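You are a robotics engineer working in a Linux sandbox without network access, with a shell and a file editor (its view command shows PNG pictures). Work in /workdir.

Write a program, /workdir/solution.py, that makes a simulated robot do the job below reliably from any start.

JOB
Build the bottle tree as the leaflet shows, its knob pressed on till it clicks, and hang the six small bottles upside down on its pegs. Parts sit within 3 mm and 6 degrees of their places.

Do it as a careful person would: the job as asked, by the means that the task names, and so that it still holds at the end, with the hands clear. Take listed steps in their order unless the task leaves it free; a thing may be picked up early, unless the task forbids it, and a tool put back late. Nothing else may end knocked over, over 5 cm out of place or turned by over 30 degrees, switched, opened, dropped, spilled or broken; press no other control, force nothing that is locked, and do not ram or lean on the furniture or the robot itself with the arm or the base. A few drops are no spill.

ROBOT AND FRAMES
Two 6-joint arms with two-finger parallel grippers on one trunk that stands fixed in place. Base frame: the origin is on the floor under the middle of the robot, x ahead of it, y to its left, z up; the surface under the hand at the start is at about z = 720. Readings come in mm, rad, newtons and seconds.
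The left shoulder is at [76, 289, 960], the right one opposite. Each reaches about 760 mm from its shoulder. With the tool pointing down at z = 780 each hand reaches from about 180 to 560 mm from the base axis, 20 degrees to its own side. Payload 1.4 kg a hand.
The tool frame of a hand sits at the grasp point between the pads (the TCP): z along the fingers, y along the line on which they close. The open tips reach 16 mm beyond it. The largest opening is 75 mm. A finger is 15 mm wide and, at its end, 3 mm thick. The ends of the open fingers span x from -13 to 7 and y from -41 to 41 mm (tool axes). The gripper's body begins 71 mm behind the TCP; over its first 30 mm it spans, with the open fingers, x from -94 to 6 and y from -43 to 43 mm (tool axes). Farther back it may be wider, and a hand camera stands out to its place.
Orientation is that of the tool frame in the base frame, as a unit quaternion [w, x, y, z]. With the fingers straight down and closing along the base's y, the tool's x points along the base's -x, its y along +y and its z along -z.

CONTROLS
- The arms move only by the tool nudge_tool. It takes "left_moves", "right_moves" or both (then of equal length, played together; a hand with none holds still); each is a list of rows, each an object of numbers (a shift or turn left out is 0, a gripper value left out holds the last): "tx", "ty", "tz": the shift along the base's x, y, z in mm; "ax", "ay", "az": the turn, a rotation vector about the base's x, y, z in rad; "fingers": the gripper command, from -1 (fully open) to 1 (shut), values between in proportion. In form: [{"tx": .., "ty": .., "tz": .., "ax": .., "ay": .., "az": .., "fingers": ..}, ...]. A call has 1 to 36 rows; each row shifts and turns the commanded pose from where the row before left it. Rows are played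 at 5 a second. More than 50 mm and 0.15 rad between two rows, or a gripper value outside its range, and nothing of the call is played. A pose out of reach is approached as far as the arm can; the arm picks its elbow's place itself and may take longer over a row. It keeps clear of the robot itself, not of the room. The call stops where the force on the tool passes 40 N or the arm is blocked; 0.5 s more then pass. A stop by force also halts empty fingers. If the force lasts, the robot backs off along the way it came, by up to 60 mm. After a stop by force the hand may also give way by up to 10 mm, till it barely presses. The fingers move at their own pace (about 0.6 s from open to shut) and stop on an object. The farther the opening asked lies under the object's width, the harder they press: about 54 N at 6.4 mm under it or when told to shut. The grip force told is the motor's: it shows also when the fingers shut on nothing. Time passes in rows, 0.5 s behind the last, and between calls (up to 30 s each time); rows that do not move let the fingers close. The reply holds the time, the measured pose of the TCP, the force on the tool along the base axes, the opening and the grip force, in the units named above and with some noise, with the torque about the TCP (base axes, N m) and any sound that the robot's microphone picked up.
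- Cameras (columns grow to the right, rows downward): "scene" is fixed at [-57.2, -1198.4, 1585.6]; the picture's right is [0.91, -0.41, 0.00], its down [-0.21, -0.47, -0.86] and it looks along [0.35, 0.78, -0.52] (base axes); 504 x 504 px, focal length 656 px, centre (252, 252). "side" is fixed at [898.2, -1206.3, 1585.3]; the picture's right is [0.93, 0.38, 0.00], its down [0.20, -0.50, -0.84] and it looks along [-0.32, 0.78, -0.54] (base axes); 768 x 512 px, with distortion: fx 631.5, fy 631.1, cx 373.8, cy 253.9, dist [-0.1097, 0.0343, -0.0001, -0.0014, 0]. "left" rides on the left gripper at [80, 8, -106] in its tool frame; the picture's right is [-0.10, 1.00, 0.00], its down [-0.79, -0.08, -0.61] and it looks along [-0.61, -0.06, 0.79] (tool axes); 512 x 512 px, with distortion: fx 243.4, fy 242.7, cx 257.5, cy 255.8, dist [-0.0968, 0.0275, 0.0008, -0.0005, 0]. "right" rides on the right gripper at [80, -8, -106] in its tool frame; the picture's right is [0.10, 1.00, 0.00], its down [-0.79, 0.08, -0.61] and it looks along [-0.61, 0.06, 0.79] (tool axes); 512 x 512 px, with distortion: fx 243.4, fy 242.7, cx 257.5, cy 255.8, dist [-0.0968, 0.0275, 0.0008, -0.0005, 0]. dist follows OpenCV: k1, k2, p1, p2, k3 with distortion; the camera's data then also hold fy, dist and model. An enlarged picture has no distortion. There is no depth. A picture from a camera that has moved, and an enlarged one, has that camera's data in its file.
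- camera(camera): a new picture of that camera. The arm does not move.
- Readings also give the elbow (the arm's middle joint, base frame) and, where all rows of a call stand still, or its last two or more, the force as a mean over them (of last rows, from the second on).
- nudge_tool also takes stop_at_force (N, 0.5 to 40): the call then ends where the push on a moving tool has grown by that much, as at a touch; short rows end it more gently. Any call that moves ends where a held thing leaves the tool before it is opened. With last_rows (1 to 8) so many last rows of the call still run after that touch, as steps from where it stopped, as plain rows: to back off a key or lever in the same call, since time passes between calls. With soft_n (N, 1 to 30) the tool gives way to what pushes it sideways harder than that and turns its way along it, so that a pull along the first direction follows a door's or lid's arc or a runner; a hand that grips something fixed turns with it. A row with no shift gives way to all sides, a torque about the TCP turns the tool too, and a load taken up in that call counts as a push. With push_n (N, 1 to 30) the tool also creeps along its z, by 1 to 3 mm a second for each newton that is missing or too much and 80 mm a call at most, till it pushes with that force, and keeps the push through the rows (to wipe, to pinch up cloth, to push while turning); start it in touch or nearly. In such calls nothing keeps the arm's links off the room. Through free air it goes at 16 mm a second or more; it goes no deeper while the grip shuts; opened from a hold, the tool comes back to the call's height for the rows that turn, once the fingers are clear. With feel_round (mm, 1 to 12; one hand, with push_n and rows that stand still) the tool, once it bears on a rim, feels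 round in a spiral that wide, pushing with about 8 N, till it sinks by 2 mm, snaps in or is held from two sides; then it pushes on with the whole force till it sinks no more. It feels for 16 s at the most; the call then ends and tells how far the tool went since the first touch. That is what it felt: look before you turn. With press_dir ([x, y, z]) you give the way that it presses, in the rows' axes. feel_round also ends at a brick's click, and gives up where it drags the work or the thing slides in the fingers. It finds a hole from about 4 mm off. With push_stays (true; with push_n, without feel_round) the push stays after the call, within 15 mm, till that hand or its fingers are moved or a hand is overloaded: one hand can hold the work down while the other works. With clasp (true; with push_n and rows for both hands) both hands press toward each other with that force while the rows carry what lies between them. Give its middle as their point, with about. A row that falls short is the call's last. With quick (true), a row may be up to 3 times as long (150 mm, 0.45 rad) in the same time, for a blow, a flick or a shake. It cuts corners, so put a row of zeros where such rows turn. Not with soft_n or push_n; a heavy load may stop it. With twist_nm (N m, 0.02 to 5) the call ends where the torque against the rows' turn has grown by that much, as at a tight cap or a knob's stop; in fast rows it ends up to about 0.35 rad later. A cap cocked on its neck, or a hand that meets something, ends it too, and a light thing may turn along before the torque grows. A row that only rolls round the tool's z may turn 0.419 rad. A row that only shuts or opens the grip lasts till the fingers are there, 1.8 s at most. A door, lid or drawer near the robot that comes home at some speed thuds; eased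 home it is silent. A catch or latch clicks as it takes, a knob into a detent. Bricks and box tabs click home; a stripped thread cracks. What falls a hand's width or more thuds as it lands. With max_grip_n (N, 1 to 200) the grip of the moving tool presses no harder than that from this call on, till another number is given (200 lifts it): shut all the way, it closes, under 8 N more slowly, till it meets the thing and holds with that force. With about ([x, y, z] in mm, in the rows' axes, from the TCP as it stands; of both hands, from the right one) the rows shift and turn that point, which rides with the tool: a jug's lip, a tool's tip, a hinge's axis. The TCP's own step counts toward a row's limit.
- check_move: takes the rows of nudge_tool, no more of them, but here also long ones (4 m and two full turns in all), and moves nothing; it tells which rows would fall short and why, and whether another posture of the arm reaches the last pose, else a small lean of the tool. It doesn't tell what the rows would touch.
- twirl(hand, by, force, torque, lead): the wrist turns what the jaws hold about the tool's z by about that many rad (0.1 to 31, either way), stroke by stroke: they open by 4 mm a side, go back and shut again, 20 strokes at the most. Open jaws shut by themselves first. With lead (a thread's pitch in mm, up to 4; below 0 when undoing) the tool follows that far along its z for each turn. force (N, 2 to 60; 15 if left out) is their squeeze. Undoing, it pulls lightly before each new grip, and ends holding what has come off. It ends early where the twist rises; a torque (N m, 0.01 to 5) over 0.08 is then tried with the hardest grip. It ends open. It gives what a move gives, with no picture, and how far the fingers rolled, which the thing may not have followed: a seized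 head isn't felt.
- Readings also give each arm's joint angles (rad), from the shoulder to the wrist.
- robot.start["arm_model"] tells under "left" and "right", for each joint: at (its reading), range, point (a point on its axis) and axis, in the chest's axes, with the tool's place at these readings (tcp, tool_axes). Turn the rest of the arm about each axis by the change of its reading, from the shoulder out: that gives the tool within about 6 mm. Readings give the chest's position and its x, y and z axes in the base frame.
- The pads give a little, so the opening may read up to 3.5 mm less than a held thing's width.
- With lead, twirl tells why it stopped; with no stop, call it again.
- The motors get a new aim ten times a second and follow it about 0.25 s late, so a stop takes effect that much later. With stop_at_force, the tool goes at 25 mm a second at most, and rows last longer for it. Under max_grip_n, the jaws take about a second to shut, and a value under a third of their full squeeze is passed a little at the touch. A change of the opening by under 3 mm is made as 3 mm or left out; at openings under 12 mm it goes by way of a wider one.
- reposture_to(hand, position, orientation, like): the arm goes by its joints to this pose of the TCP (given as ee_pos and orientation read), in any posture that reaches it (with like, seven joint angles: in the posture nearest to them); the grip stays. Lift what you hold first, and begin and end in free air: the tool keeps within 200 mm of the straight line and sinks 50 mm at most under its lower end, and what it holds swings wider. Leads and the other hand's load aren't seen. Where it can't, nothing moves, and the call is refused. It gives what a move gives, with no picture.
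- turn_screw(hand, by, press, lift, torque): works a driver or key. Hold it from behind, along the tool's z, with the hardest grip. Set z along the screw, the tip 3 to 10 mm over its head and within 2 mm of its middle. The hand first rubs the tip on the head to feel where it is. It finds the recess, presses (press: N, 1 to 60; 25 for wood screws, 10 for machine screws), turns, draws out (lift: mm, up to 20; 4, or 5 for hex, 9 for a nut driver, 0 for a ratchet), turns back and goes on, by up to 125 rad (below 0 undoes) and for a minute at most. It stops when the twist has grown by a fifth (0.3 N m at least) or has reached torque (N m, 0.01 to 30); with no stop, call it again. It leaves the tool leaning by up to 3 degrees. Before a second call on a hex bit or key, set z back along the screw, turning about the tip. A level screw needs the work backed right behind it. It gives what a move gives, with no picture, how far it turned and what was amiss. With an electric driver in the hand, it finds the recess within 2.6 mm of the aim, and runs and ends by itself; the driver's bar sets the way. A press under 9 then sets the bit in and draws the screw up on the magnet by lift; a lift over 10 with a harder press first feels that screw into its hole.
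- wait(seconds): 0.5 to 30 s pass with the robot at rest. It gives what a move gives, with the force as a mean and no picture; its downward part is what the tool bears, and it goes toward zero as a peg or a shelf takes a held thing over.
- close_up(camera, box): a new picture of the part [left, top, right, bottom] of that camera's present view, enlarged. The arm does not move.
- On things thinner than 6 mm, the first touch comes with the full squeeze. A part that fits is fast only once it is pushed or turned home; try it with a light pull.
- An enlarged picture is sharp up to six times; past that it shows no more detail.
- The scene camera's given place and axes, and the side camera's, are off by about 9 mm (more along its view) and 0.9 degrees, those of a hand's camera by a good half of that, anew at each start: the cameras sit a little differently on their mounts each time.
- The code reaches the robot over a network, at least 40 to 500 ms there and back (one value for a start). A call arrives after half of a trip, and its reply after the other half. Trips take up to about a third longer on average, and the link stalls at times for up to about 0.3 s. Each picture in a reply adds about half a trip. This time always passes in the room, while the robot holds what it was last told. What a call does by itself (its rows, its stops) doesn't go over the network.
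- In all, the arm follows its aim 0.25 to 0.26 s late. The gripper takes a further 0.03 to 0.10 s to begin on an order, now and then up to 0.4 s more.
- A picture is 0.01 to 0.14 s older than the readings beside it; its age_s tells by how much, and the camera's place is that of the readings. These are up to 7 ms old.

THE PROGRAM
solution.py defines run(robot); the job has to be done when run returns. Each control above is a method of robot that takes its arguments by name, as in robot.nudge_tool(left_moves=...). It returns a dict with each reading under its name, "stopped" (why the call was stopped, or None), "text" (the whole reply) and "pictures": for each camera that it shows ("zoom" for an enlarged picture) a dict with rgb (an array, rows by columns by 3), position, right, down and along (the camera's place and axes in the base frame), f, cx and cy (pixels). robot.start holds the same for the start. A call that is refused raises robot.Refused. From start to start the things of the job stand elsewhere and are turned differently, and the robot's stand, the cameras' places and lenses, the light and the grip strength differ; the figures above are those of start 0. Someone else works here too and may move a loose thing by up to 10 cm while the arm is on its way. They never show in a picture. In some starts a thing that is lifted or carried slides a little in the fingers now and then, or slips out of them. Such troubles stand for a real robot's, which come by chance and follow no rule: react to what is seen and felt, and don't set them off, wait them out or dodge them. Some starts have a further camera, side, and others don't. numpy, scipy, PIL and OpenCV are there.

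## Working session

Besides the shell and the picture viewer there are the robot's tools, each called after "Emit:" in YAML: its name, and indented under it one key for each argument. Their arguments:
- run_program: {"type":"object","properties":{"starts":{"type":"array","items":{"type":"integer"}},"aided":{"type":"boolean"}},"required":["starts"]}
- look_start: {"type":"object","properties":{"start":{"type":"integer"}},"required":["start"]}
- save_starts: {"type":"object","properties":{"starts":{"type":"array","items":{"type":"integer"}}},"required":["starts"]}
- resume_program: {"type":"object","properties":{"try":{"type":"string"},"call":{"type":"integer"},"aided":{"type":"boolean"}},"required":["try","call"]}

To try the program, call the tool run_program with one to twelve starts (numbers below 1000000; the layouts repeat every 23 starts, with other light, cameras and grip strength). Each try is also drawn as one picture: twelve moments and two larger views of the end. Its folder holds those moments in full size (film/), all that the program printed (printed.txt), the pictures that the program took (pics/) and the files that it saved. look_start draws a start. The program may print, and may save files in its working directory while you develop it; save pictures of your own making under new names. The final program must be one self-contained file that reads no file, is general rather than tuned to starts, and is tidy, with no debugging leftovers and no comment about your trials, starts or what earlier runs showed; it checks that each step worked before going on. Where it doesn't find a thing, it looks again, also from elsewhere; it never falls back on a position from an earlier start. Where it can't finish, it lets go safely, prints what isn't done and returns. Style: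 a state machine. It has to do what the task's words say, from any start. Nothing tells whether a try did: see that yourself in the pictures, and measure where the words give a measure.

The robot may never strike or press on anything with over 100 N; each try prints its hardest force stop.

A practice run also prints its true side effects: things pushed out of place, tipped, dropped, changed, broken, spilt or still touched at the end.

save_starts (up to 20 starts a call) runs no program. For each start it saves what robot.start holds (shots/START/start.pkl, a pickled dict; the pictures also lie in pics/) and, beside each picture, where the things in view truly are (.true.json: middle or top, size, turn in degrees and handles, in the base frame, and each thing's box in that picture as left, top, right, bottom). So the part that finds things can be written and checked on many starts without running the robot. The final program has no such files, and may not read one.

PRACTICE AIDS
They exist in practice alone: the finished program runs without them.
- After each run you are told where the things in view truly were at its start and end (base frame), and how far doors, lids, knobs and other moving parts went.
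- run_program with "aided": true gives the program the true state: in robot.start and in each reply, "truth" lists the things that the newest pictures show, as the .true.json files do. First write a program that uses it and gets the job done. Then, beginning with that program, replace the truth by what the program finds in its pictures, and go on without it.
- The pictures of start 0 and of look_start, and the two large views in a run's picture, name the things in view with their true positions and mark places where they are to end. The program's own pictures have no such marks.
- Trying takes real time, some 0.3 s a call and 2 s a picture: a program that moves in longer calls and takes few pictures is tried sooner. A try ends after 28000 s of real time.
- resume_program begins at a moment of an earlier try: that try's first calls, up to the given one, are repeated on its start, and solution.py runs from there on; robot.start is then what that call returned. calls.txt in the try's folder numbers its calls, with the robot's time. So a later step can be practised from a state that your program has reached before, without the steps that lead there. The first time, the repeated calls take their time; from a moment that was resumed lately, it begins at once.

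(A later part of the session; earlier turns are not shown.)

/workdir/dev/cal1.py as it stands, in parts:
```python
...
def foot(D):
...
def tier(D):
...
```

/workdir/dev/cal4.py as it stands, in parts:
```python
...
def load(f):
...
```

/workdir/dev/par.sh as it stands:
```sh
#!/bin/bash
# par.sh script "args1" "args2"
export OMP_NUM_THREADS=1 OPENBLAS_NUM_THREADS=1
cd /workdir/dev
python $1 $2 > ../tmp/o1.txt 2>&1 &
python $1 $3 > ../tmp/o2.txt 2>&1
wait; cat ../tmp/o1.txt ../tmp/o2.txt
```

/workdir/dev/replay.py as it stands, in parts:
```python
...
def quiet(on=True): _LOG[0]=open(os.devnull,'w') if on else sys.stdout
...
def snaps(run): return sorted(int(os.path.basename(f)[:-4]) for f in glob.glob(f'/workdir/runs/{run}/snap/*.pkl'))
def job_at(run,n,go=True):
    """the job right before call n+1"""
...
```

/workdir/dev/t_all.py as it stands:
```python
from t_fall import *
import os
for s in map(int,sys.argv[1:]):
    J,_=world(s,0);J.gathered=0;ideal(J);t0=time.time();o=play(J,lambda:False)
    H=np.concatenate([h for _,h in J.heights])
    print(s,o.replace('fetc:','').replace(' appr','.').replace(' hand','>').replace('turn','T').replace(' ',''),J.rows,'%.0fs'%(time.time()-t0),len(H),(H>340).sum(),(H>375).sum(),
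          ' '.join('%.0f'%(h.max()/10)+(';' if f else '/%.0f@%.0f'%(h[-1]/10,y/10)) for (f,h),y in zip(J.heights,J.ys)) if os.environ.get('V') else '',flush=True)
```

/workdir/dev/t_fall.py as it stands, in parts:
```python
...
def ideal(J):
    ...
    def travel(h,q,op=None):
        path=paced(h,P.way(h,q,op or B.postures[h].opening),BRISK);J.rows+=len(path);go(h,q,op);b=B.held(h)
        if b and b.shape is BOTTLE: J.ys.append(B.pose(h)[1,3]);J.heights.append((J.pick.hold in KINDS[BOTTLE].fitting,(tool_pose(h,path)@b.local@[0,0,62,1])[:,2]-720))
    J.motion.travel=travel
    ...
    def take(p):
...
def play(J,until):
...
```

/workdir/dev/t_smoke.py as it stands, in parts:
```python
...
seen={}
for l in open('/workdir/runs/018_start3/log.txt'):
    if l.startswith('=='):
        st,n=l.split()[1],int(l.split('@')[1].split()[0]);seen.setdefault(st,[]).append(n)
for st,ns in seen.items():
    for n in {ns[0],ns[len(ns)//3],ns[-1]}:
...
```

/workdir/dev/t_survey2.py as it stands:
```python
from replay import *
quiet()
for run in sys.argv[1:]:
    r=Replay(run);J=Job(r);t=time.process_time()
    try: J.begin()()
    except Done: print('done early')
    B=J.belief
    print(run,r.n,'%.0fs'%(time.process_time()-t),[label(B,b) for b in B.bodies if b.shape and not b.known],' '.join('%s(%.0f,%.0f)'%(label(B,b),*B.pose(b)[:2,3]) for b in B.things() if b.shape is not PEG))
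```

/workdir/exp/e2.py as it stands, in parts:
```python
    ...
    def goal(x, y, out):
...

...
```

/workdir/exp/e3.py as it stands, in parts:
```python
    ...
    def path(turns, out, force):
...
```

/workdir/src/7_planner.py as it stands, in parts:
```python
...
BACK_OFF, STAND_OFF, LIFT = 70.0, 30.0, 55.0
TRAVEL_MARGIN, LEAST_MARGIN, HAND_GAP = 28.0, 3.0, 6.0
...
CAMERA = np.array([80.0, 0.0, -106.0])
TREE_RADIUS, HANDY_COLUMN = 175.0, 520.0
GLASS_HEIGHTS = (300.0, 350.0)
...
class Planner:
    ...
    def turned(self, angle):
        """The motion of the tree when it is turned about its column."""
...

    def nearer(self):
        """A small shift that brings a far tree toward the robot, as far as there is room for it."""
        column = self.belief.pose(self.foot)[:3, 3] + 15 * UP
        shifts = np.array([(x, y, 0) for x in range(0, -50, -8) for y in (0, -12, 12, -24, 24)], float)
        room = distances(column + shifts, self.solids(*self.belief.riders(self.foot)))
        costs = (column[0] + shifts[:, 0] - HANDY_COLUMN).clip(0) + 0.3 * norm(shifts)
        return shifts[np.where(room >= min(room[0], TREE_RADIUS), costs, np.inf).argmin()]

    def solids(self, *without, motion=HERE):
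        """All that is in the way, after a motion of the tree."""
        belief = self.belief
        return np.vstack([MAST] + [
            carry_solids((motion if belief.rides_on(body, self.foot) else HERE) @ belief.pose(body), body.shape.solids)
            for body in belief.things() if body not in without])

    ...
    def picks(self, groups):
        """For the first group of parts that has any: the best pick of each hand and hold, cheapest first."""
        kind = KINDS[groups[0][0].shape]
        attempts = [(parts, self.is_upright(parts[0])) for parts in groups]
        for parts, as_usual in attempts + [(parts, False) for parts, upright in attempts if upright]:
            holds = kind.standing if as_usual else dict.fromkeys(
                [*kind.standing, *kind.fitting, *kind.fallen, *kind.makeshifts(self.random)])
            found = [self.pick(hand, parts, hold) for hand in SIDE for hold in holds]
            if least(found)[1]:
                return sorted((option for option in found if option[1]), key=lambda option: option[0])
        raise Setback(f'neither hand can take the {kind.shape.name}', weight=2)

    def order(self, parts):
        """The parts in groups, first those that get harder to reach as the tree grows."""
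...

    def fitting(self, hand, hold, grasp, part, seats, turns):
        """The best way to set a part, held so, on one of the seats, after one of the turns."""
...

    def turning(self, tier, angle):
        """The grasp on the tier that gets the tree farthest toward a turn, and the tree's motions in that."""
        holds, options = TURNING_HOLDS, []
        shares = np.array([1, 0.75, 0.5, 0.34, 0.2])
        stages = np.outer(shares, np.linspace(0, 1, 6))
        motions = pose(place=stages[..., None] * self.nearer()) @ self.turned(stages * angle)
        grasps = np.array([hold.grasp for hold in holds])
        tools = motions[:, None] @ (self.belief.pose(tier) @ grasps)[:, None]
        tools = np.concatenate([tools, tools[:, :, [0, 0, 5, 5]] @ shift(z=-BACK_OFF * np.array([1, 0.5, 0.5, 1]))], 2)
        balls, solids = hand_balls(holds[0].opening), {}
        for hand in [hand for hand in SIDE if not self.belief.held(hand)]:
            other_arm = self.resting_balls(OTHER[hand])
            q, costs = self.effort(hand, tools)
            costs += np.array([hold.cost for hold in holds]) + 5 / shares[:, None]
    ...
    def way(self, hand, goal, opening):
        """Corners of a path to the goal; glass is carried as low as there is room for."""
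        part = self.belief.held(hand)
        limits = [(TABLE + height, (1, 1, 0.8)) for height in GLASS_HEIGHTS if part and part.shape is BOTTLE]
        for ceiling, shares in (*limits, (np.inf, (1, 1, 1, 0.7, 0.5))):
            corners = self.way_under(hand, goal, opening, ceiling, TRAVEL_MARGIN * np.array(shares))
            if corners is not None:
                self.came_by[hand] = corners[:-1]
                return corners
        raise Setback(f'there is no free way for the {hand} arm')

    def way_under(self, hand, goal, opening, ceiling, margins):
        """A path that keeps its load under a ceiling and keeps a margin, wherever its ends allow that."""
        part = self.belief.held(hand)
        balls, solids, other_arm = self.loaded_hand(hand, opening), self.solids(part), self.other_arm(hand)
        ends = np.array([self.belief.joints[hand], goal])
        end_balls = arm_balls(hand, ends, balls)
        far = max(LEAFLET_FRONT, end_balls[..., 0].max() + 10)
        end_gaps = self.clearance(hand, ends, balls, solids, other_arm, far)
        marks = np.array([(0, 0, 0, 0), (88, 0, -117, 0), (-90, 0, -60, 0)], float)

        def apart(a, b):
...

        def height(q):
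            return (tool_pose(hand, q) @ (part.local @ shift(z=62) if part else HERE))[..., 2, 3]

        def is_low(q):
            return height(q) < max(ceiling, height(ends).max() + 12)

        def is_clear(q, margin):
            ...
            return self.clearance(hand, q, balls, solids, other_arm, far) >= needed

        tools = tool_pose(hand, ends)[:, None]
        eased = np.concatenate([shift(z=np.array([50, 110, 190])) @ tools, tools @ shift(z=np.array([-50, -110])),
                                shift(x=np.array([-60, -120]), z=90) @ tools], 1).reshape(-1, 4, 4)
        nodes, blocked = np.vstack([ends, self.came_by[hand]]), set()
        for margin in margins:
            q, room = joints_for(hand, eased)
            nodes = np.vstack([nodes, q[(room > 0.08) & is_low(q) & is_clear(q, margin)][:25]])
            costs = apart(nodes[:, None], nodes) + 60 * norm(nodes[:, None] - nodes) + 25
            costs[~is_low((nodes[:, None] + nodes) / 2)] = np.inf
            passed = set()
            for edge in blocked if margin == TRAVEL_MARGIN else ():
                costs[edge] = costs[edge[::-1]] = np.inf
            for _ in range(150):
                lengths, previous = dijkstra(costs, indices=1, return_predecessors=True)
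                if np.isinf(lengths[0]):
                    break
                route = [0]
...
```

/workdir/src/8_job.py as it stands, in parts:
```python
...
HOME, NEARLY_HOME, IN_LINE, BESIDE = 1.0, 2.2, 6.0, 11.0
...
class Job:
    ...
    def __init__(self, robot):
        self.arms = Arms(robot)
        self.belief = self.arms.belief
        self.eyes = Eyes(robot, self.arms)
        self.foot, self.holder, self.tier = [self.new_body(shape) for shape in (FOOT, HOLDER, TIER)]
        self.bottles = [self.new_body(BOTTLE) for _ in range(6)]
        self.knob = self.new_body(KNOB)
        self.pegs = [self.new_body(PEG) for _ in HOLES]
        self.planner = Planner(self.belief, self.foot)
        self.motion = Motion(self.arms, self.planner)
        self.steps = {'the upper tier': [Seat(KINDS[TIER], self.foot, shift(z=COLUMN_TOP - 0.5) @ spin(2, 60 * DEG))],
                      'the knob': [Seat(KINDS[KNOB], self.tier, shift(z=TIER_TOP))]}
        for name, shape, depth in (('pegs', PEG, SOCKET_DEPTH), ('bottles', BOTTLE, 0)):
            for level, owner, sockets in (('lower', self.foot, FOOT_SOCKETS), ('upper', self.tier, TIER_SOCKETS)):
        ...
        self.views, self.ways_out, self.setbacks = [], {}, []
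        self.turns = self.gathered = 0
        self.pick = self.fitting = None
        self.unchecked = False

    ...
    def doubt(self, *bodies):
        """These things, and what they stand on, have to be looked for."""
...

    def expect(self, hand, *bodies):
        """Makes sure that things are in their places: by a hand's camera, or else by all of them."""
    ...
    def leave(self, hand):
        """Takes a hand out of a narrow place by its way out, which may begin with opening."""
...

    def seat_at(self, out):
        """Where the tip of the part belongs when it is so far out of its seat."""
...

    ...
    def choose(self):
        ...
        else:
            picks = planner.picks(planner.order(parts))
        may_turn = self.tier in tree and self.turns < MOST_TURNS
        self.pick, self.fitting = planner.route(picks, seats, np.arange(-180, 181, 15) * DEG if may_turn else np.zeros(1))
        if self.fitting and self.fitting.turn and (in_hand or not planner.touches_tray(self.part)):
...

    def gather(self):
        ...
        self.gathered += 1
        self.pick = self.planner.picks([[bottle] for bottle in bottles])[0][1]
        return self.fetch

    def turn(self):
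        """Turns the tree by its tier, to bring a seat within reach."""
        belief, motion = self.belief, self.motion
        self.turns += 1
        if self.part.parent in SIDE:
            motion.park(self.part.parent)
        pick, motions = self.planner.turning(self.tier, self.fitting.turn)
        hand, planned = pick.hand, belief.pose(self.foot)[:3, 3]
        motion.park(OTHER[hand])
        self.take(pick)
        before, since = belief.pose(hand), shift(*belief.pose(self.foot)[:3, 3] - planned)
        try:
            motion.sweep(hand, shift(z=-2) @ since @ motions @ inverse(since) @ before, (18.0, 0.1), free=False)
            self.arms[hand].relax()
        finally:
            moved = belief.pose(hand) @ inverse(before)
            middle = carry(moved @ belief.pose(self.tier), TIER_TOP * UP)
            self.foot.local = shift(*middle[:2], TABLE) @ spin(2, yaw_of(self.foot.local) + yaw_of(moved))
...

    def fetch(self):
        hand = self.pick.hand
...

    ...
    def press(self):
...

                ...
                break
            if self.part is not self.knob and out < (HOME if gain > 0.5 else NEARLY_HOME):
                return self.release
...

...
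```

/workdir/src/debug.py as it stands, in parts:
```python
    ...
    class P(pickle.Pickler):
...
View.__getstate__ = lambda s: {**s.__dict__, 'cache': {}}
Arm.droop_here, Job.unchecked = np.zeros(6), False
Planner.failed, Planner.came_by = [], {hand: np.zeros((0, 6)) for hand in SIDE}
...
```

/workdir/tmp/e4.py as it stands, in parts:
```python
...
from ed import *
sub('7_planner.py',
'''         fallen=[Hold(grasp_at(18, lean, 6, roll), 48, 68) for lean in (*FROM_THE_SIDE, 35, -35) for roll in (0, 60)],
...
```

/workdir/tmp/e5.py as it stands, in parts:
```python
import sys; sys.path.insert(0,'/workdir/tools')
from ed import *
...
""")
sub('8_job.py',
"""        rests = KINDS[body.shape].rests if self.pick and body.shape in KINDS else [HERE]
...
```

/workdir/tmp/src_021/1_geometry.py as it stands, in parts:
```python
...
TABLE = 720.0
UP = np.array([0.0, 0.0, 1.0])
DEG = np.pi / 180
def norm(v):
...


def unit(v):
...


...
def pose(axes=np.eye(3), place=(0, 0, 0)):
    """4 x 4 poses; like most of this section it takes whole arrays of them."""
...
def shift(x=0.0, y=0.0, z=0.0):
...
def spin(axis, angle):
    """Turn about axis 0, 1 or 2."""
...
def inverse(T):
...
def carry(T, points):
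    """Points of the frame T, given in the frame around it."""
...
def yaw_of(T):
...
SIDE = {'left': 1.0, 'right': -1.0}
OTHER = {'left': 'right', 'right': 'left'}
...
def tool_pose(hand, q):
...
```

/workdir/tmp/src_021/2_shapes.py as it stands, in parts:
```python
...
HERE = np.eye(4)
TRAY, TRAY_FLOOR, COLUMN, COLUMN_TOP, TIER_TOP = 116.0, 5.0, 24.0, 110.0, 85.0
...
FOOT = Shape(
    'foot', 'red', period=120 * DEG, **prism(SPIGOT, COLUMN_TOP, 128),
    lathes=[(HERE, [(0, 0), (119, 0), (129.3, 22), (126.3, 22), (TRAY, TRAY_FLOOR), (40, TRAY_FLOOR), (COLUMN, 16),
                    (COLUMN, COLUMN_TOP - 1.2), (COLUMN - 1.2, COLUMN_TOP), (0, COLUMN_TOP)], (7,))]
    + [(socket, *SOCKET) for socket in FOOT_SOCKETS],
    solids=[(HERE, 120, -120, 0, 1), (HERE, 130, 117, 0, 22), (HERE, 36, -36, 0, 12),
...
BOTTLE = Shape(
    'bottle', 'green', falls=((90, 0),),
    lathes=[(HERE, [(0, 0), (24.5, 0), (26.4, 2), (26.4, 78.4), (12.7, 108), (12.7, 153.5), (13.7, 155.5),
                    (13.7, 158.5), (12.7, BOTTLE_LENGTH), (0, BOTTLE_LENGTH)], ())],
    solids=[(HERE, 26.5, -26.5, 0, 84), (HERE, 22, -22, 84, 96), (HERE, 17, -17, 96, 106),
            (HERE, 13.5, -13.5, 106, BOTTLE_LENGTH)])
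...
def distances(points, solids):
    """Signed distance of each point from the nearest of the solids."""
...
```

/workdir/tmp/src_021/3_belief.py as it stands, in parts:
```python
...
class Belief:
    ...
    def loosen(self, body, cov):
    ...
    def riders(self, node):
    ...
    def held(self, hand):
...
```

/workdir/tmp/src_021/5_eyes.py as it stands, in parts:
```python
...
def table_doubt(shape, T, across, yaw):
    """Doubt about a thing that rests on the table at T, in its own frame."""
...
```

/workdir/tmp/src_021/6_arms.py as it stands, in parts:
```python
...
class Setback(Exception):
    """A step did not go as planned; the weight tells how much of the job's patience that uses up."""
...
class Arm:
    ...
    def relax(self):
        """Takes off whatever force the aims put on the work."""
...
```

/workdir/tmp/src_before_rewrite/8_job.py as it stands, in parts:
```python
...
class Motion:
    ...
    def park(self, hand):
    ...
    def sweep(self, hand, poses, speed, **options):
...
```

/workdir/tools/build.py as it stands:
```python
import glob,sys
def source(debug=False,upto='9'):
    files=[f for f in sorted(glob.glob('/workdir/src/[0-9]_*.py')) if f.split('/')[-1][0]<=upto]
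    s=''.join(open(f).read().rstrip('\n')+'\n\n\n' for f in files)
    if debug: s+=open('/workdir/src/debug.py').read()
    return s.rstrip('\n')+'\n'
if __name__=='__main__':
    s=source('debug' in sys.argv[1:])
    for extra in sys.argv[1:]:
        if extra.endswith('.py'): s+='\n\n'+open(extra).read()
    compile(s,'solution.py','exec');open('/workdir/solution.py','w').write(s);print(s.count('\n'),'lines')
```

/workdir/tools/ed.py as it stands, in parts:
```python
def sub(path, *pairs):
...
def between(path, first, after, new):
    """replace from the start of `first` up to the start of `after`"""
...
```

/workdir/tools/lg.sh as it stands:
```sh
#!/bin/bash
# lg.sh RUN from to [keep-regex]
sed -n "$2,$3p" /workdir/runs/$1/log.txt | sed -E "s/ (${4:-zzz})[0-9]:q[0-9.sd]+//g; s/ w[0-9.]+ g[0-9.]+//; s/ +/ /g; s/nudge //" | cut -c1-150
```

```bash
cd /workdir; python - <<'EOF'
import sys; sys.path.insert(0,'/workdir/tools')
from ed import *
sub('8_job.py',"if self.part is not self.knob and out < (HOME","if self.part is not self.knob and gain < 3 and out < (HOME")
EOF
cd dev; export OMP_NUM_THREADS=1 OPENBLAS_NUM_THREADS=1; cat > t1.py <<'EOF'
from replay import *
quiet()
for run in ('021_start148','021_start152'):
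    J,r=job_at(run,snaps(run)[-2],False);B=J.belief;P=J.planner
    part=[p for p in J.pegs if p.parent is None][0];T=B.pose(part);print(run,carry(T,[(0,0,0),(0,0,115)]).round().tolist(),J.foot.local[:3,3])
    def can():
        try: o=P.picks([[part]]);return '%.0f'%o[0][0]
        except Setback: return '-'
    F=J.foot.local;away=unit((carry(T,57*UP)-F[:3,3])*(1,1,0))
    for d in (0,25,45):
        o=[]
        for a in (-60,-30,0,30):
            J.foot.local=F;J.foot.local=shift(*-d*away)@P.turned(a*DEG)@F;o.append(can())
        print(d,o)
    J.foot.local=F
    b=min(J.bottles,key=lambda b:norm((b.local-T)[:3,3]));b.known=False;print('no bottle',can())
EOF
python t1.py; ls ../runs/021_start152/ov | tail -5;  grep -nE "^==|!!|\*\*|find" ../runs/021_start152/log.txt | tail -36 | head -24| cut -c1-100
```

```text
021_start148 [[532.0, 26.0, 727.0], [600.0, -67.0, 727.0]] [450.4 -96.1 721.1]
0 ['-', '-', '-', '-']
25 ['3', '3', '3', '3']
45 ['3', '3', '3', '3']
no bottle -
021_start152 [[524.0, 104.0, 730.0], [634.0, 69.0, 729.0]] [423.3   7.1 721.3]
0 ['-', '-', '-', '8']
25 ['3', '8', '3', '3']
45 ['3', '3', '3', '3']
no bottle 3
425.jpg
426.jpg
427.jpg
428.jpg
429.jpg
519:== approach @326 t540 cpu100 right peg0
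529:== enter @334 t552 cpu101 
538:== feed @338 t559 cpu102 
541:== press @339 t562 cpu102 
566:== release @351 t590 cpu103 
570:== check @354 t596 cpu103 
575:== regrip @357 t596 cpu103 
582:== press @362 t604 cpu104 
590:== release @365 t610 cpu104 
594:== check @368 t616 cpu104 
599:== choose @371 t616 cpu105 
601:== fetch @372 t616 cpu107 right peg1
610:== choose @379 t636 cpu107 
611:== hand_over @379 t636 cpu107 
623:== choose @389 t658 cpu108 
624:== approach @389 t658 cpu108 left peg1
634:== enter @397 t667 cpu109 
644:== feed @402 t675 cpu110 
647:== press @403 t678 cpu110 
678:== release @418 t717 cpu111 
682:== check @421 t722 cpu111 
687:== choose @424 t722 cpu112 
689:  !! SETBACK neither hand can take the peg
690:== recover @425 t722 cpu114 
```

```bash
cd /workdir; python - <<'EOF'
import sys; sys.path.insert(0,'/workdir/tools')
from ed import *
between('7_planner.py','    def nearer(self):','    def solids(self','''    def leeway(self, way, far, *without):
        """A small shift that takes the tree up to so far in a direction, as far as there is room for it."""
        column = self.belief.pose(self.foot)[:3, 3] + 15 * UP
        shifts = np.array(sorted(((x, y, 0.0) for x in range(-48, 49, 8) for y in range(-36, 37, 12)), key=norm))
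        room = np.minimum(distances(column + shifts, self.solids(*self.belief.riders(self.foot), *without)),
                          column[0] + shifts[:, 0] - TABLE_FRONT)
        costs = (far - shifts @ way).clip(0) + 0.3 * norm(shifts)
        return shifts[np.where(room >= min(room[0], TREE_RADIUS), costs, np.inf).argmin()]

''')
sub('7_planner.py',"TREE_RADIUS, HANDY_COLUMN = 175.0, 520.0","TREE_RADIUS, HANDY_COLUMN, TABLE_FRONT = 175.0, 520.0, 215.0",
'''    def turning(self, tier, angle):
        """The grasp on the tier that gets the tree farthest toward a turn, and the tree's motions in that."""''',
'''    def turning(self, tier, angle, aside):
        """The grasp on the tier that gets the tree farthest toward a turn and shift, and the tree's motions."""''',
"stages[..., None] * self.nearer()","stages[..., None] * aside",
"        raise Setback(f'neither hand can take the {kind.shape.name}', weight=2)\n","        return []\n")
sub('8_job.py','''        else:
            picks = planner.picks(planner.order(parts))
''','''        elif not (picks := planner.picks(planner.order(parts))):
            self.barred = parts[0]
            return self.make_room
''',"self.pick = self.fitting = None","self.pick = self.fitting = self.barred = None",
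'''        self.pick = self.planner.picks([[bottle] for bottle in bottles])[0][1]
        return self.fetch
''','''        picks = self.planner.picks([[bottle] for bottle in bottles])
        if not picks:
            return self.choose
        self.pick = picks[0][1]
        return self.fetch
''')
between('8_job.py','    def turn(self):','    def fetch(self):','''    def turn(self):
        """Turns the tree to bring a seat within reach, and draws a far tree nearer."""
        self.turns += 1
        if self.part.parent in SIDE:
            self.motion.park(self.part.parent)
        self.move_tree(self.fitting.turn, self.planner.leeway((-1, 0, 0), self.foot.local[0, 3] - HANDY_COLUMN))
        return self.choose

    def make_room(self):
        """Moves the tree away from a part that has fallen where neither hand can take it."""
        away = (self.foot.local[:3, 3] - carry(self.belief.pose(self.barred), self.barred.shape.middle)) * (1, 1, 0)
        self.doubt(self.barred)
        if self.tier.parent is self.foot and norm(away) < 2 * TREE_RADIUS:
            self.move_tree((20 if norm(away) > TRAY else 60) * DEG, self.planner.leeway(unit(away), 45, self.barred))
        raise Setback(f'neither hand can take the {self.barred.shape.name}', weight=2)

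''')
sub('8_job.py','''    def seat_at(self, out):''','''    def move_tree(self, angle, aside):
        """Turns and shifts the tree on the table, by its tier."""
        belief, motion = self.belief, self.motion
        pick, motions = self.planner.turning(self.tier, angle, aside)
        hand, planned = pick.hand, belief.pose(self.foot)[:3, 3]
        motion.park(OTHER[hand])
        self.take(pick)
        before, since = belief.pose(hand), shift(*belief.pose(self.foot)[:3, 3] - planned)
        try:
            motion.sweep(hand, shift(z=-2) @ since @ motions @ inverse(since) @ before, (18.0, 0.1), free=False)
            self.arms[hand].relax()
        finally:
            moved = belief.pose(hand) @ inverse(before)
            middle = carry(moved @ belief.pose(self.tier), TIER_TOP * UP)
            self.foot.local = shift(*middle[:2], TABLE) @ spin(2, yaw_of(self.foot.local) + yaw_of(moved))
            belief.loosen(self.foot, table_doubt(FOOT, self.foot.local, 3, 0.06))
            self.ways_out[hand] = belief.pose(hand) @ shift(z=-BACK_OFF), pick.hold.opening
        self.leave(hand)
        self.expect(hand, self.foot)

    def seat_at(self, out):''')
EOF
sed -i "s/^Arm.droop_here, Job.unchecked = np.zeros(6), False/Arm.droop_here, Job.unchecked, Job.barred = np.zeros(6), False, None/" src/debug.py
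cd dev; export OMP_NUM_THREADS=1 OPENBLAS_NUM_THREADS=1; cat > t1.py <<'EOF'
from replay import *
import t_fall
quiet()
for run in ('021_start148','021_start152'):
    J,r=job_at(run,snaps(run)[-2],False);t_fall.ideal(J);J.eyes.look=lambda *a:None;J.doubt=lambda *a:None;J.setbacks=[]
    print(t_fall.play(J,lambda:False),J.foot.local[:3,3])
EOF
python t1.py; python - <<'EOF'
import json,numpy as np
d=json.load(open('/workdir/start0/pics/000_scene.json'));print(d)
EOF
```

```text
!neither hand can take  fetc:l7 hand appr fetc:r hand appr fetc:r hand appr turn fetc:r hand appr fetc:r hand appr turn fetc:r hand appr turn fetc:r hand appr inspect [405.2 -86.6 720. ]
!neither hand can take  fetc:l7 hand appr fetc:r hand appr fetc:l hand appr fetc:r hand appr fetc:r hand appr fetc:r hand appr turn fetc:r hand appr inspect [396.  -16.9 720. ]
{'position': [-57.2, -1198.4, 1585.6], 'right': [0.9139, -0.406, 0.0], 'down': [-0.2092, -0.4708, -0.8571], 'along': [0.3479, 0.7833, -0.5152], 'f': 655.6, 'cx': 252.0, 'cy': 252.0, 'age_s': 0.112}
```

View /workdir/runs/021_start143/film.png

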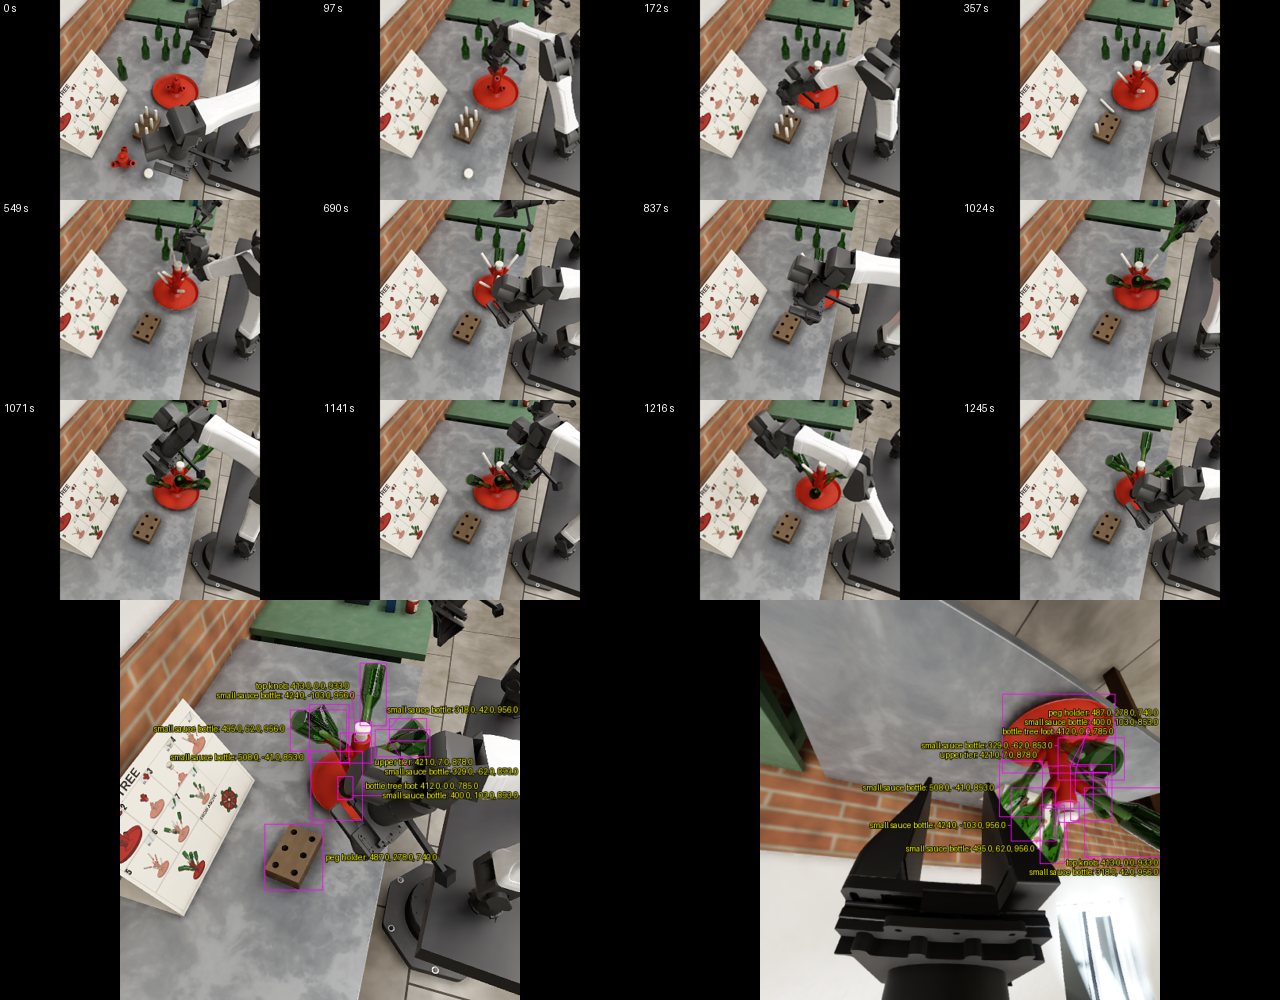

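```bash
cd /workdir; python - <<'EOF'
import sys; sys.path.insert(0,'/workdir/tools')
from ed import *
sub('7_planner.py',"TREE_RADIUS, HANDY_COLUMN, TABLE_FRONT = 175.0, 520.0, 215.0\nGLASS_HEIGHTS = (300.0, 350.0)\n",
"TREE_RADIUS, HANDY_COLUMN, TABLE_FRONT = 175.0, 520.0, 260.0\nGLASS_HEIGHTS, PART_HEIGHTS = (300.0, 350.0), (420.0,)\n",
'''        room = np.minimum(distances(column + shifts, self.solids(*self.belief.riders(self.foot), *without)),
                          column[0] + shifts[:, 0] - TABLE_FRONT)
''','''        shifts = shifts[shifts[:, 0] >= min(TABLE_FRONT + TRAY - column[0], 0)]
        room = distances(column + shifts, self.solids(*self.belief.riders(self.foot), *without))
''',
'''        """Corners of a path to the goal; glass is carried as low as there is room for."""
        part = self.belief.held(hand)
        limits = [(TABLE + height, (1, 1, 0.8)) for height in GLASS_HEIGHTS if part and part.shape is BOTTLE]
        for ceiling, shares in (*limits, (np.inf, (1, 1, 1, 0.7, 0.5))):
            corners = self.way_under(hand, goal, opening, ceiling, TRAVEL_MARGIN * np.array(shares))
''','''        """Corners of a path to the goal. If there is room, a part stays over the table, and glass stays low."""
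        part = self.belief.held(hand)
        heights = () if part is None else GLASS_HEIGHTS if part.shape is BOTTLE else PART_HEIGHTS
        limits = [(TABLE_FRONT + 35, TABLE + height, (1, 1, 0.8)) for height in heights]
        for front, ceiling, shares in (*limits, (-np.inf, np.inf, (1, 1, 1, 0.7, 0.5))):
            corners = self.way_within(hand, goal, opening, front, ceiling, TRAVEL_MARGIN * np.array(shares))
''','''    def way_under(self, hand, goal, opening, ceiling, margins):
        """A path that keeps its load under a ceiling and keeps a margin, wherever its ends allow that."""
''','''    def way_within(self, hand, goal, opening, front, ceiling, margins):
        """A path that keeps its load within bounds and keeps a margin, wherever its ends allow that."""
''','''        def height(q):
            return (tool_pose(hand, q) @ (part.local @ shift(z=62) if part else HERE))[..., 2, 3]

        def is_low(q):
            return height(q) < max(ceiling, height(ends).max() + 12)
''','''        def load_at(q):
            middle = tool_pose(hand, q) @ (part.local @ shift(z=part.shape.middle[2]) if part else HERE)
            return middle[..., 0, 3], middle[..., 2, 3]

        def in_bounds(q):
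            (x, z), (end_x, end_z) = load_at(q), load_at(ends)
            return (x > min(front, end_x.min() - 12)) & (z < max(ceiling, end_z.max() + 12))
''',"is_low(q) & is_clear","in_bounds(q) & is_clear","~is_low(","~in_bounds(")
EOF
sed -i "s/        if b and b.shape is BOTTLE:/        if b: J.xs+=list((tool_pose(h,path)@b.local@[0,0,b.shape.middle[2],1])[:,0])\n        if b and b.shape is BOTTLE:/; s/J.ys=\[\]/J.ys=[];J.xs=[]/" dev/t_fall.py; sed -i "s/(H>375).sum(),/(H>375).sum(),(np.array(J.xs)<285).sum(),/" dev/t_all.py
dev/par.sh t_all.py "0 1 2 3 4 5 6 7 8 9 10 11" "12 13 14 15 16 17 18 19 20 21 22" | sed -E 's/^([0-9]+) [^ !]*(inspect|give_up)/\1 \2/' | paste - -
```

```text
0 inspect 944 19s 253 31 8 21 	1 inspect 923 9s 251 8 0 7 
2 inspect 1026 11s 258 11 0 0 	3 inspect 931 14s 243 13 0 2 
4 inspect 925 11s 262 19 0 2 	5 inspect 983 18s 277 31 11 0 
6 inspect 899 11s 256 24 0 0 	7 inspect 896 8s 235 9 0 0 
8 inspect 995 9s 272 5 0 0 	9 inspect 912 8s 256 14 0 12 
10 inspect 973 16s 274 23 0 14 	11 inspect 963 9s 255 8 0 2 
12 inspect 948 10s 242 16 0 0 	13 inspect 978 13s 252 14 0 0 
14 inspect 872 11s 236 12 0 0 	15 inspect 830 8s 225 13 0 0 
16 inspect 918 12s 236 21 0 0 	17 inspect 996 11s 284 24 0 34 
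18 inspect 912 8s 231 19 0 1 	19 inspect 945 18s 237 20 0 0 
20 inspect 923 10s 255 13 0 0 	21 inspect 914 11s 255 5 0 1 
22 inspect 868 11s 250 16 0 1 	
```

```bash
cd /workdir; for r in 142 146; do n=$(grep -n "is not where it was" runs/021_start$r/log.txt | cut -d: -f1); tools/lg.sh 021_start$r $((n-6)) $((n+12)) 'peg|hold|foot|tier'; echo; done; n=$(grep -n "do not get round" runs/021_start146/log.txt | cut -d: -f1); tools/lg.sh 021_start146 $((n-12)) $((n+45)) 'peg|hold|foot|tier|knob'
```

```text
 #81 look scene f602 bott0:q0.97 bott1:q0.94d2 bott2:q0.83 bott3:q0.86 bott4:q0.97 bott5:q0.99 knob0:q0.76
== fetch @81 t143 cpu46 left knob0
 #82 t149 r12 p[ 296.6 -332. 1016.6] F[4.5 0.4 2.5]
 #83 t152 l11 p[487.4 372.7 806. ] F[1.6 1.3 2.4]
 #84 look left f243 knob0:q0.00
 confirm knob0 False
 !! SETBACK the knob is not where it was
== recover @88 t152 cpu47 
== choose @88 t152 cpu47 
 #89 look scene f602 bott0:q0.98 bott1:q0.94 bott2:q0.92 bott3:q0.88 bott4:q0.97 bott5:q0.99 knob0:q0.16
== survey @89 t152 cpu47 
 confirm knob0 False
 find knob0 True [477.8 336.2 720. ] yaw 0 up 1.00
== choose @93 t152 cpu48 
 #94 look scene f602 bott0:q1.00 bott1:q0.97 bott2:q0.95 bott3:q0.86 bott4:q0.97 bott5:q0.99 knob0:q0.77
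== fetch @94 t152 cpu48 left knob0
 #95 t160 l10 p[425.5 347.1 797.3] F[ 1.1 -0.6 4.1]
 #96 look left f243 bott0:q0.97 bott1:q0.98 bott2:q0.97 knob0:q0.73
 #97 t163 l7 p[480.5 331.6 752.7] F[-4.9 -0.7 4.4]

== choose @787 t1048 cpu140 
== hand_over @787 t1048 cpu140 
 #788 t1054 r26 p[ 432.6 30.2 1022.6] F[ 0.3 -0.1 1. ]
 #789 t1060 l23 p[ 415.6 189.2 1037.6] F[5.4 4.4 0.3]
 #790 look left f243 bott5:q0.68s15d5 knob0:q0.53
 confirm bott5 False
 !! SETBACK the bottle is not where it was
== recover @794 t1060 cpu142 
== choose @794 t1060 cpu142 
== survey @794 t1060 cpu142 
 confirm bott5 False
== choose @798 t1060 cpu143 
== hand_over @798 t1060 cpu143 
 #799 t1068 l24 p[ 313.9 321.4 1026.4] F[3.8 3.2 3.2]
 #800 t1069 r5 p[ 460.7 12.7 1084.3] F[ 0. 1.5 -5.2]
 #801 t1075 l23 p[ 457. 176.1 1091.1] F[-7.6 -2. -1.5]
 #802 look left f243 bott5:q0.80s26d4
 confirm bott5 True
 #807 t1078 l7 p[ 460.6 117.1 1060.6] F[-1.6 0.8 2.3]

 find bott4 True [724.4 100.8 744.8] yaw -49 up 0.01
== choose @712 t949 cpu130 
 #713 look scene f534 bott4:q0.81 bott5:q1.00
== fetch @713 t949 cpu131 left bott4
 #714 t960 r8 p[ 304.7 -337.8 1019.3] F[2.7 0.9 3.8]
 #715 t965 l20 p[678.1 77.1 823.6] F[-8.5 3.1 2.1]
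 #716 look left f243 bott4:q0.83s21
 #717 t967 l7 p[713.9 84.3 777.3] F[-13.6 3.5 2.1]
 #718 look left f1021 bott4:q0.87s13
 #719 t968 l2 p[715.5 80.5 780.3] F[-10.9 4.4 3.2]
 trim [-0.9 3.7 1.1 -0.5 -0.2 0.3] -> [-0.4 -0.2 1. 0.3 -0.1 0.1]
 #720 t970 l6 p[729.3 80.8 778.3] F[-14.7 3.9 5.5]
 !! SETBACK the fingers do not get round the bottle
== recover @720 t970 cpu131 
 #721 t971 l2 p[729.6 80.1 780. ] F[ 9.6 -2.4 2.4]
 #722 t972 l1 p[729.6 80.1 780.1] F[10.5 -2.3 2.2]
 #723 t974 l7 p[678.1 77.2 817.9] F[ 9.6 -2.6 -3.7]
== choose @723 t974 cpu131 
 #724 look scene f534 bott4:q0.79 bott5:q0.99
== fetch @724 t974 cpu132 left bott4
 #725 t976 l4 p[680.8 74.3 825.1] F[-6.4 1.6 -0.3]
 #726 look left f243 bott4:q0.83s13
 #727 t979 l7 p[713.9 71.6 780.1] F[-13. 3.9 2.8]
 #728 look left f1072 bott4:q0.31s9
 #729 look left f243 bott4:q0.63d7
 confirm bott4 True
 !! SETBACK the bottle has moved
== recover @733 t979 cpu133 
 #734 t981 l2 p[715.2 70.5 783.5] F[-1.5 -0.6 1. ]
 #735 t982 l1 p[715.2 70.7 783.6] F[ 1.9 -1.1 -0.7]
 #736 t984 l6 p[676.1 72.7 818.3] F[10.3 -2.6 -3. ]
== choose @736 t984 cpu133 
 #737 look scene f534 bott4:q0.82d15 bott5:q1.00
== fetch @737 t984 cpu134 left bott4
 #738 t987 l5 p[675.4 87. 825.1] F[-0.1 0.3 -3.7]
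 #739 look left f243 bott4:q0.80
 #740 t989 l6 p[705.9 70.8 780.6] F[-12.4 3. 3.2]
 #741 look left f1058 bott4:q0.41
 #742 look left f243 bott4:q0.67d11
 settled bott4 [-5.4 -2.8 -2.5 1.2 0.8 -1.8]
 confirm bott4 True
 !! SETBACK the bottle has moved
== recover @746 t989 cpu135 
 #747 t991 l2 p[706.1 71.5 781.9] F[ 6.8 -2.6 -1. ]
 #748 t992 l1 p[706.1 71.5 781.9] F[ 6.6 -2.1 -1.3]
 #749 t994 l7 p[671.9 85.6 822.6] F[ 9.2 -3.9 -2.3]
== choose @749 t994 cpu135 
 #750 look scene f534 bott4:q0.76 bott5:q1.00
== fetch @750 t994 cpu136 left bott4
 #751 t1002 l31 p[672.5 111.5 802.5] F[-0.2 -0.5 1.8]
 #752 look left f243 bott4:q0.76d5
 #753 t1004 l6 p[705.5 86.1 776.5] F[-13.1 4.4 2.6]
 #754 look left f606 bott4:q0.71
 trim [ 1.2 -0.8 -1. -0. 0.3 0. ] -> [ 1.2 -0.8 -1. -0. 0.3 0. ]
 #755 t1006 l6 p[718.2 77.5 774.5] F[-13.9 5.2 4.3]
 #756 t1007 l1 p[718. 77.4 773. ] F[-10.8 3.9 4.1]
 #757 t1009 l8 p[678.9 112. 819. ] F[ 9.6 -3.3 -4.2]
== choose @757 t1009 cpu136 
```

```bash
cd /workdir; export OMP_NUM_THREADS=1 OPENBLAS_NUM_THREADS=1; sed -i 's/^CHANCE = .*/CHANCE = {TIER: 0.25, KNOB: 0.35, PEG: 0.13, BOTTLE: 0.13}/' exp/d.py
python tools/build.py debug exp/d.py && python -m pyflakes solution.py 2>/dev/null | head; sed -i "s/018_start3/021_start142/g" dev/t_smoke.py; cd dev; timeout 550 python t_smoke.py 2>&1 | grep -A12 Traceback | head -40; cp -r ../src ../tmp/src_022
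```

```text
2836 lines
Traceback (most recent call last):
  File "/workdir/dev/t_smoke.py", line 27, in <module>
    while s and len(o)<4 and st not in o: o.append(s.__name__);s=J.step(s)
                                                                 ~~~~~~^^^
  File "/workdir/src/8_job.py", line 46, in step
    return state()
  File "/workdir/src/8_job.py", line 244, in begin
    arm.jump_to(stance(hand, *lookout))
    ~~~~~~~~~~~^^^^^^^^^^^^^^^^^^^^^^^^
  File "/workdir/src/6_arms.py", line 141, in jump_to
    reply = self.arms.call('reposture_to', hand=self.hand, position=T[:3, 3].tolist(), orientation=[w, x, y, z])
  File "/workdir/src/6_arms.py", line 158, in call
    self.reply = getattr(self.robot, control)(**arguments)
```

```bash
cd /workdir/dev; export OMP_NUM_THREADS=1 OPENBLAS_NUM_THREADS=1; sed -i "s/^for st,ns in seen.items():/seen.pop('begin')\nfor st,ns in seen.items():/" t_smoke.py; timeout 550 python t_smoke.py 2>&1 | grep -c Traceback; python t_survey2.py 021_start142
```

```text
0
021_start142 14 11s [] foot0(451,-11) hold0(322,216) tier0(486,280) bott0(767,-333) bott1(740,-211) bott2(587,-206) bott3(466,-330) bott4(487,-468) bott5(382,-414) knob0(526,385)
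```

Emit:
run_program:
  starts: [153,154,155,156,157,158,159,160,162,164,170,174]

```text
start 153: the simulator could not run this start; take another

start 154: the simulator could not run this start; take another

start 155: the simulator could not run this start; take another

start 156: the program ran to its end; ended at 1627 s after 1003 calls; force stops 0; side effects: none; picture: runs/022_start156/film.png
truly, at the start (base frame, mm): bottle tree foot middle [564.0, -50.0, 785.0], turned -3.0 degrees; upper tier middle [597.0, 182.0, 768.0], turned 172.0 degrees; draining peg middle [433.0, 251.0, 785.0], turned -83.0 degrees; small sauce bottle middle [439.0, -232.0, 800.0], turned -125.0 degrees; draining peg middle [483.0, 257.0, 785.0], turned -83.0 degrees; small sauce bottle middle [759.0, -233.0, 800.0], turned 55.0 degrees; draining peg middle [439.0, 201.0, 785.0], turned -83.0 degrees; small sauce bottle middle [484.0, -467.0, 800.0], turned -77.0 degrees; draining peg middle [489.0, 207.0, 785.0], turned -83.0 degrees; small sauce bottle middle [553.0, -326.0, 800.0], turned -30.0 degrees; draining peg middle [445.0, 151.0, 785.0], turned -83.0 degrees; small sauce bottle middle [708.0, -420.0, 800.0], turned 175.0 degrees; draining peg middle [495.0, 157.0, 785.0], turned -83.0 degrees; small sauce bottle middle [391.0, -432.0, 800.0], turned 82.0 degrees; top knob middle [608.0, 446.0, 738.0], turned -33.0 degrees; peg holder middle [464.0, 204.0, 740.0], turned -83.0 degrees
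truly, at the end (base frame, mm): bottle tree foot middle [506.0, -34.0, 785.0], turned 126.0 degrees; upper tier middle [514.0, -37.0, 881.0], turned -114.0 degrees; draining peg middle [563.0, -58.0, 925.0], turned -75.0 degrees; small sauce bottle middle [590.0, 27.0, 853.0], turned 99.0 degrees; small sauce bottle middle [834.0, -622.0, 27.0], turned 141.0 degrees; small sauce bottle middle [491.0, 75.0, 951.0], turned 52.0 degrees; small sauce bottle middle [412.0, 8.0, 853.0], turned 130.0 degrees; small sauce bottle middle [517.0, -137.0, 853.0], turned 0.0 degrees; small sauce bottle middle [417.0, -89.0, 956.0], turned -166.0 degrees; top knob middle [501.0, -29.0, 934.0], turned 48.0 degrees; peg holder middle [464.0, 204.0, 740.0], turned -83.0 degrees
Not done: the upper bottles; the bottle is not to be seen.
calls 1003 t 1627 cpu 470 {'survey': 6, 'turn': 5, 'fetch': 17, 'enter': 13, 'regrip': 0, 'put_down': 0, 'check': 13} ['DROP upper tier', 'DROP bottle', 'DROP bottle', 'DROP bottle', 'the bottle is not to be seen', 'the bottle is not to be seen']

start 157: the simulator could not run this start; take another

start 158: the simulator could not run this start; take another

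start 159: the simulator could not run this start; take another

start 160: the simulator could not run this start; take another

start 162: the program ran to its end; ended at 695 s after 511 calls; force stops 0; side effects: none; picture: runs/022_start162/film.png
truly, at the start (base frame, mm): bottle tree foot middle [547.0, -56.0, 785.0], turned 90.0 degrees; upper tier middle [639.0, 173.0, 768.0], turned 108.0 degrees; draining peg middle [465.0, 271.0, 785.0], turned -102.0 degrees; small sauce bottle middle [345.0, -59.0, 800.0], turned -162.0 degrees; draining peg middle [514.0, 261.0, 785.0], turned -102.0 degrees; small sauce bottle middle [399.0, -533.0, 800.0], turned 71.0 degrees; draining peg middle [455.0, 222.0, 785.0], turned -102.0 degrees; small sauce bottle middle [452.0, -385.0, 800.0], turned 167.0 degrees; draining peg middle [504.0, 212.0, 785.0], turned -102.0 degrees; small sauce bottle middle [430.0, -263.0, 800.0], turned 73.0 degrees; draining peg middle [445.0, 173.0, 785.0], turned -102.0 degrees; small sauce bottle middle [542.0, -286.0, 800.0], turned 50.0 degrees; draining peg middle [494.0, 163.0, 785.0], turned -102.0 degrees; small sauce bottle middle [599.0, -397.0, 800.0], turned 123.0 degrees; top knob middle [674.0, 311.0, 738.0], turned 89.0 degrees; peg holder middle [480.0, 217.0, 740.0], turned -102.0 degrees
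truly, at the end (base frame, mm): bottle tree foot middle [546.0, -57.0, 785.0], turned 90.0 degrees; upper tier middle [551.0, -67.0, 878.0], turned -150.0 degrees; draining peg middle [459.0, 271.0, 785.0], turned -106.0 degrees; small sauce bottle middle [345.0, -59.0, 800.0], turned -162.0 degrees; draining peg middle [509.0, 263.0, 785.0], turned -94.0 degrees; small sauce bottle middle [399.0, -533.0, 800.0], turned 71.0 degrees; draining peg middle [451.0, 221.0, 785.0], turned -99.0 degrees; small sauce bottle middle [452.0, -385.0, 800.0], turned 167.0 degrees; draining peg middle [501.0, 214.0, 785.0], turned -96.0 degrees; small sauce bottle middle [430.0, -263.0, 800.0], turned 73.0 degrees; draining peg middle [444.0, 172.0, 785.0], turned -98.0 degrees; small sauce bottle middle [542.0, -286.0, 800.0], turned 50.0 degrees; draining peg middle [494.0, 164.0, 785.0], turned -98.0 degrees; small sauce bottle middle [599.0, -397.0, 800.0], turned 123.0 degrees; top knob middle [674.0, 311.0, 738.0], turned 89.0 degrees; peg holder middle [476.0, 217.0, 740.0], turned -98.0 degrees
Not done: the knob, the lower pegs, the upper pegs, the lower bottles, the upper bottles; the knob is not where it was.
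calls 511 t 695 cpu 406 {'survey': 12, 'turn': 0, 'fetch': 13, 'enter': 1, 'regrip': 0, 'put_down': 0, 'check': 1} ['DROP upper tier', 'the left arm stopped: stopped in row 7 (left', 'the right arm did not get where it was sent', 'the knob is not where it was', 'the knob is not where it was', 'the knob is not where it was', 'the knob is not where it was', 'the knob is not where it was', 'the knob is not where it was', 'the knob is not where it was', 'the knob is not where it was', 'the knob is not where it was', 'the knob is not where it was']

start 164: the simulator could not run this start; take another

start 170: the program ran to its end; ended at 1229 s after 698 calls; force stops 0; side effects: none; picture: runs/022_start170/film.png
truly, at the start (base frame, mm): bottle tree foot middle [398.0, 158.0, 785.0], turned -83.0 degrees; upper tier middle [566.0, 381.0, 768.0], turned 99.0 degrees; draining peg middle [300.0, 470.0, 785.0], turned -84.0 degrees; small sauce bottle middle [453.0, -161.0, 800.0], turned -139.0 degrees; draining peg middle [350.0, 475.0, 785.0], turned -84.0 degrees; small sauce bottle middle [678.0, 89.0, 800.0], turned 88.0 degrees; draining peg middle [305.0, 420.0, 785.0], turned -84.0 degrees; small sauce bottle middle [380.0, -49.0, 800.0], turned 114.0 degrees; draining peg middle [355.0, 426.0, 785.0], turned -84.0 degrees; small sauce bottle middle [624.0, -288.0, 800.0], turned 148.0 degrees; draining peg middle [311.0, 371.0, 785.0], turned -84.0 degrees; small sauce bottle middle [567.0, -50.0, 800.0], turned -125.0 degrees; draining peg middle [361.0, 376.0, 785.0], turned -84.0 degrees; small sauce bottle middle [664.0, -187.0, 800.0], turned 85.0 degrees; top knob middle [502.0, 575.0, 738.0], turned 123.0 degrees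; peg holder middle [330.0, 423.0, 740.0], turned -84.0 degrees
truly, at the end (base frame, mm): bottle tree foot middle [409.0, 145.0, 785.0], turned -18.0 degrees; upper tier middle [398.0, 142.0, 878.0], turned 102.0 degrees; small sauce bottle middle [478.0, 67.0, 955.0], turned -146.0 degrees; small sauce bottle middle [510.0, 166.0, 853.0], turned -19.0 degrees; small sauce bottle middle [377.0, 46.0, 853.0], turned -162.0 degrees; small sauce bottle middle [441.0, 243.0, 955.0], turned -14.0 degrees; small sauce bottle middle [340.0, 221.0, 853.0], turned -106.0 degrees; small sauce bottle middle [308.0, 122.0, 955.0], turned 38.0 degrees; top knob middle [409.0, 144.0, 933.0], turned 135.0 degrees; peg holder middle [333.0, 423.0, 740.0], turned -83.0 degrees
The bottle tree is built and the six bottles hang on it.
calls 698 t 1226 cpu 276 {'survey': 3, 'turn': 3, 'fetch': 15, 'enter': 14, 'regrip': 0, 'put_down': 0, 'check': 14} ['DROP peg', 'the peg is not where it was']

start 174: the simulator could not run this start; take another
```

```bash
cd /workdir; free -m; df -h /workdir /tmp | cat; du -sh runs/022* runs/021_start142; ls runs/022_start156; nproc; ps aux --sort=-%mem | head -5 | cut -c1-200
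```

```text
               total        used        free      shared  buff/cache   available
Mem:            3987         352        3264          13         606        3634
Swap:              0           0           0
Filesystem      Size  Used Avail Use% Mounted on
/dev/vda        252G   17G   66G  20% /
/dev/vda        252G   17G   66G  20% /
27M	runs/022_start153
36M	runs/022_start154
33M	runs/022_start155
769M	runs/022_start156
23M	runs/022_start157
23M	runs/022_start158
23M	runs/022_start159
23M	runs/022_start160
399M	runs/022_start162
44M	runs/022_start164
612M	runs/022_start170
31M	runs/022_start174
712M	runs/021_start142
calls.txt
film
film.png
log.txt
ov
pics
printed.txt
replies.pkl
snap
solution.py
2
USER       PID %CPU %MEM    VSZ   RSS TTY      STAT START   TIME COMMAND
root         1  0.4  0.3  66080 14012 ?        S<Ll Jan03   1:56 /process_api --firecracker-init --addr 0.0.0.0:2024 --max-ws-buffer-size 32768 --block-local-connections --log-vsock-port 5002 --contro
agent     5739  0.0  0.1   7112  4228 ?        R    03:24   0:00 ps aux --sort=-%mem
agent     5741  0.0  0.0   7696  3264 ?        S    03:24   0:00 cut -c1-200
```

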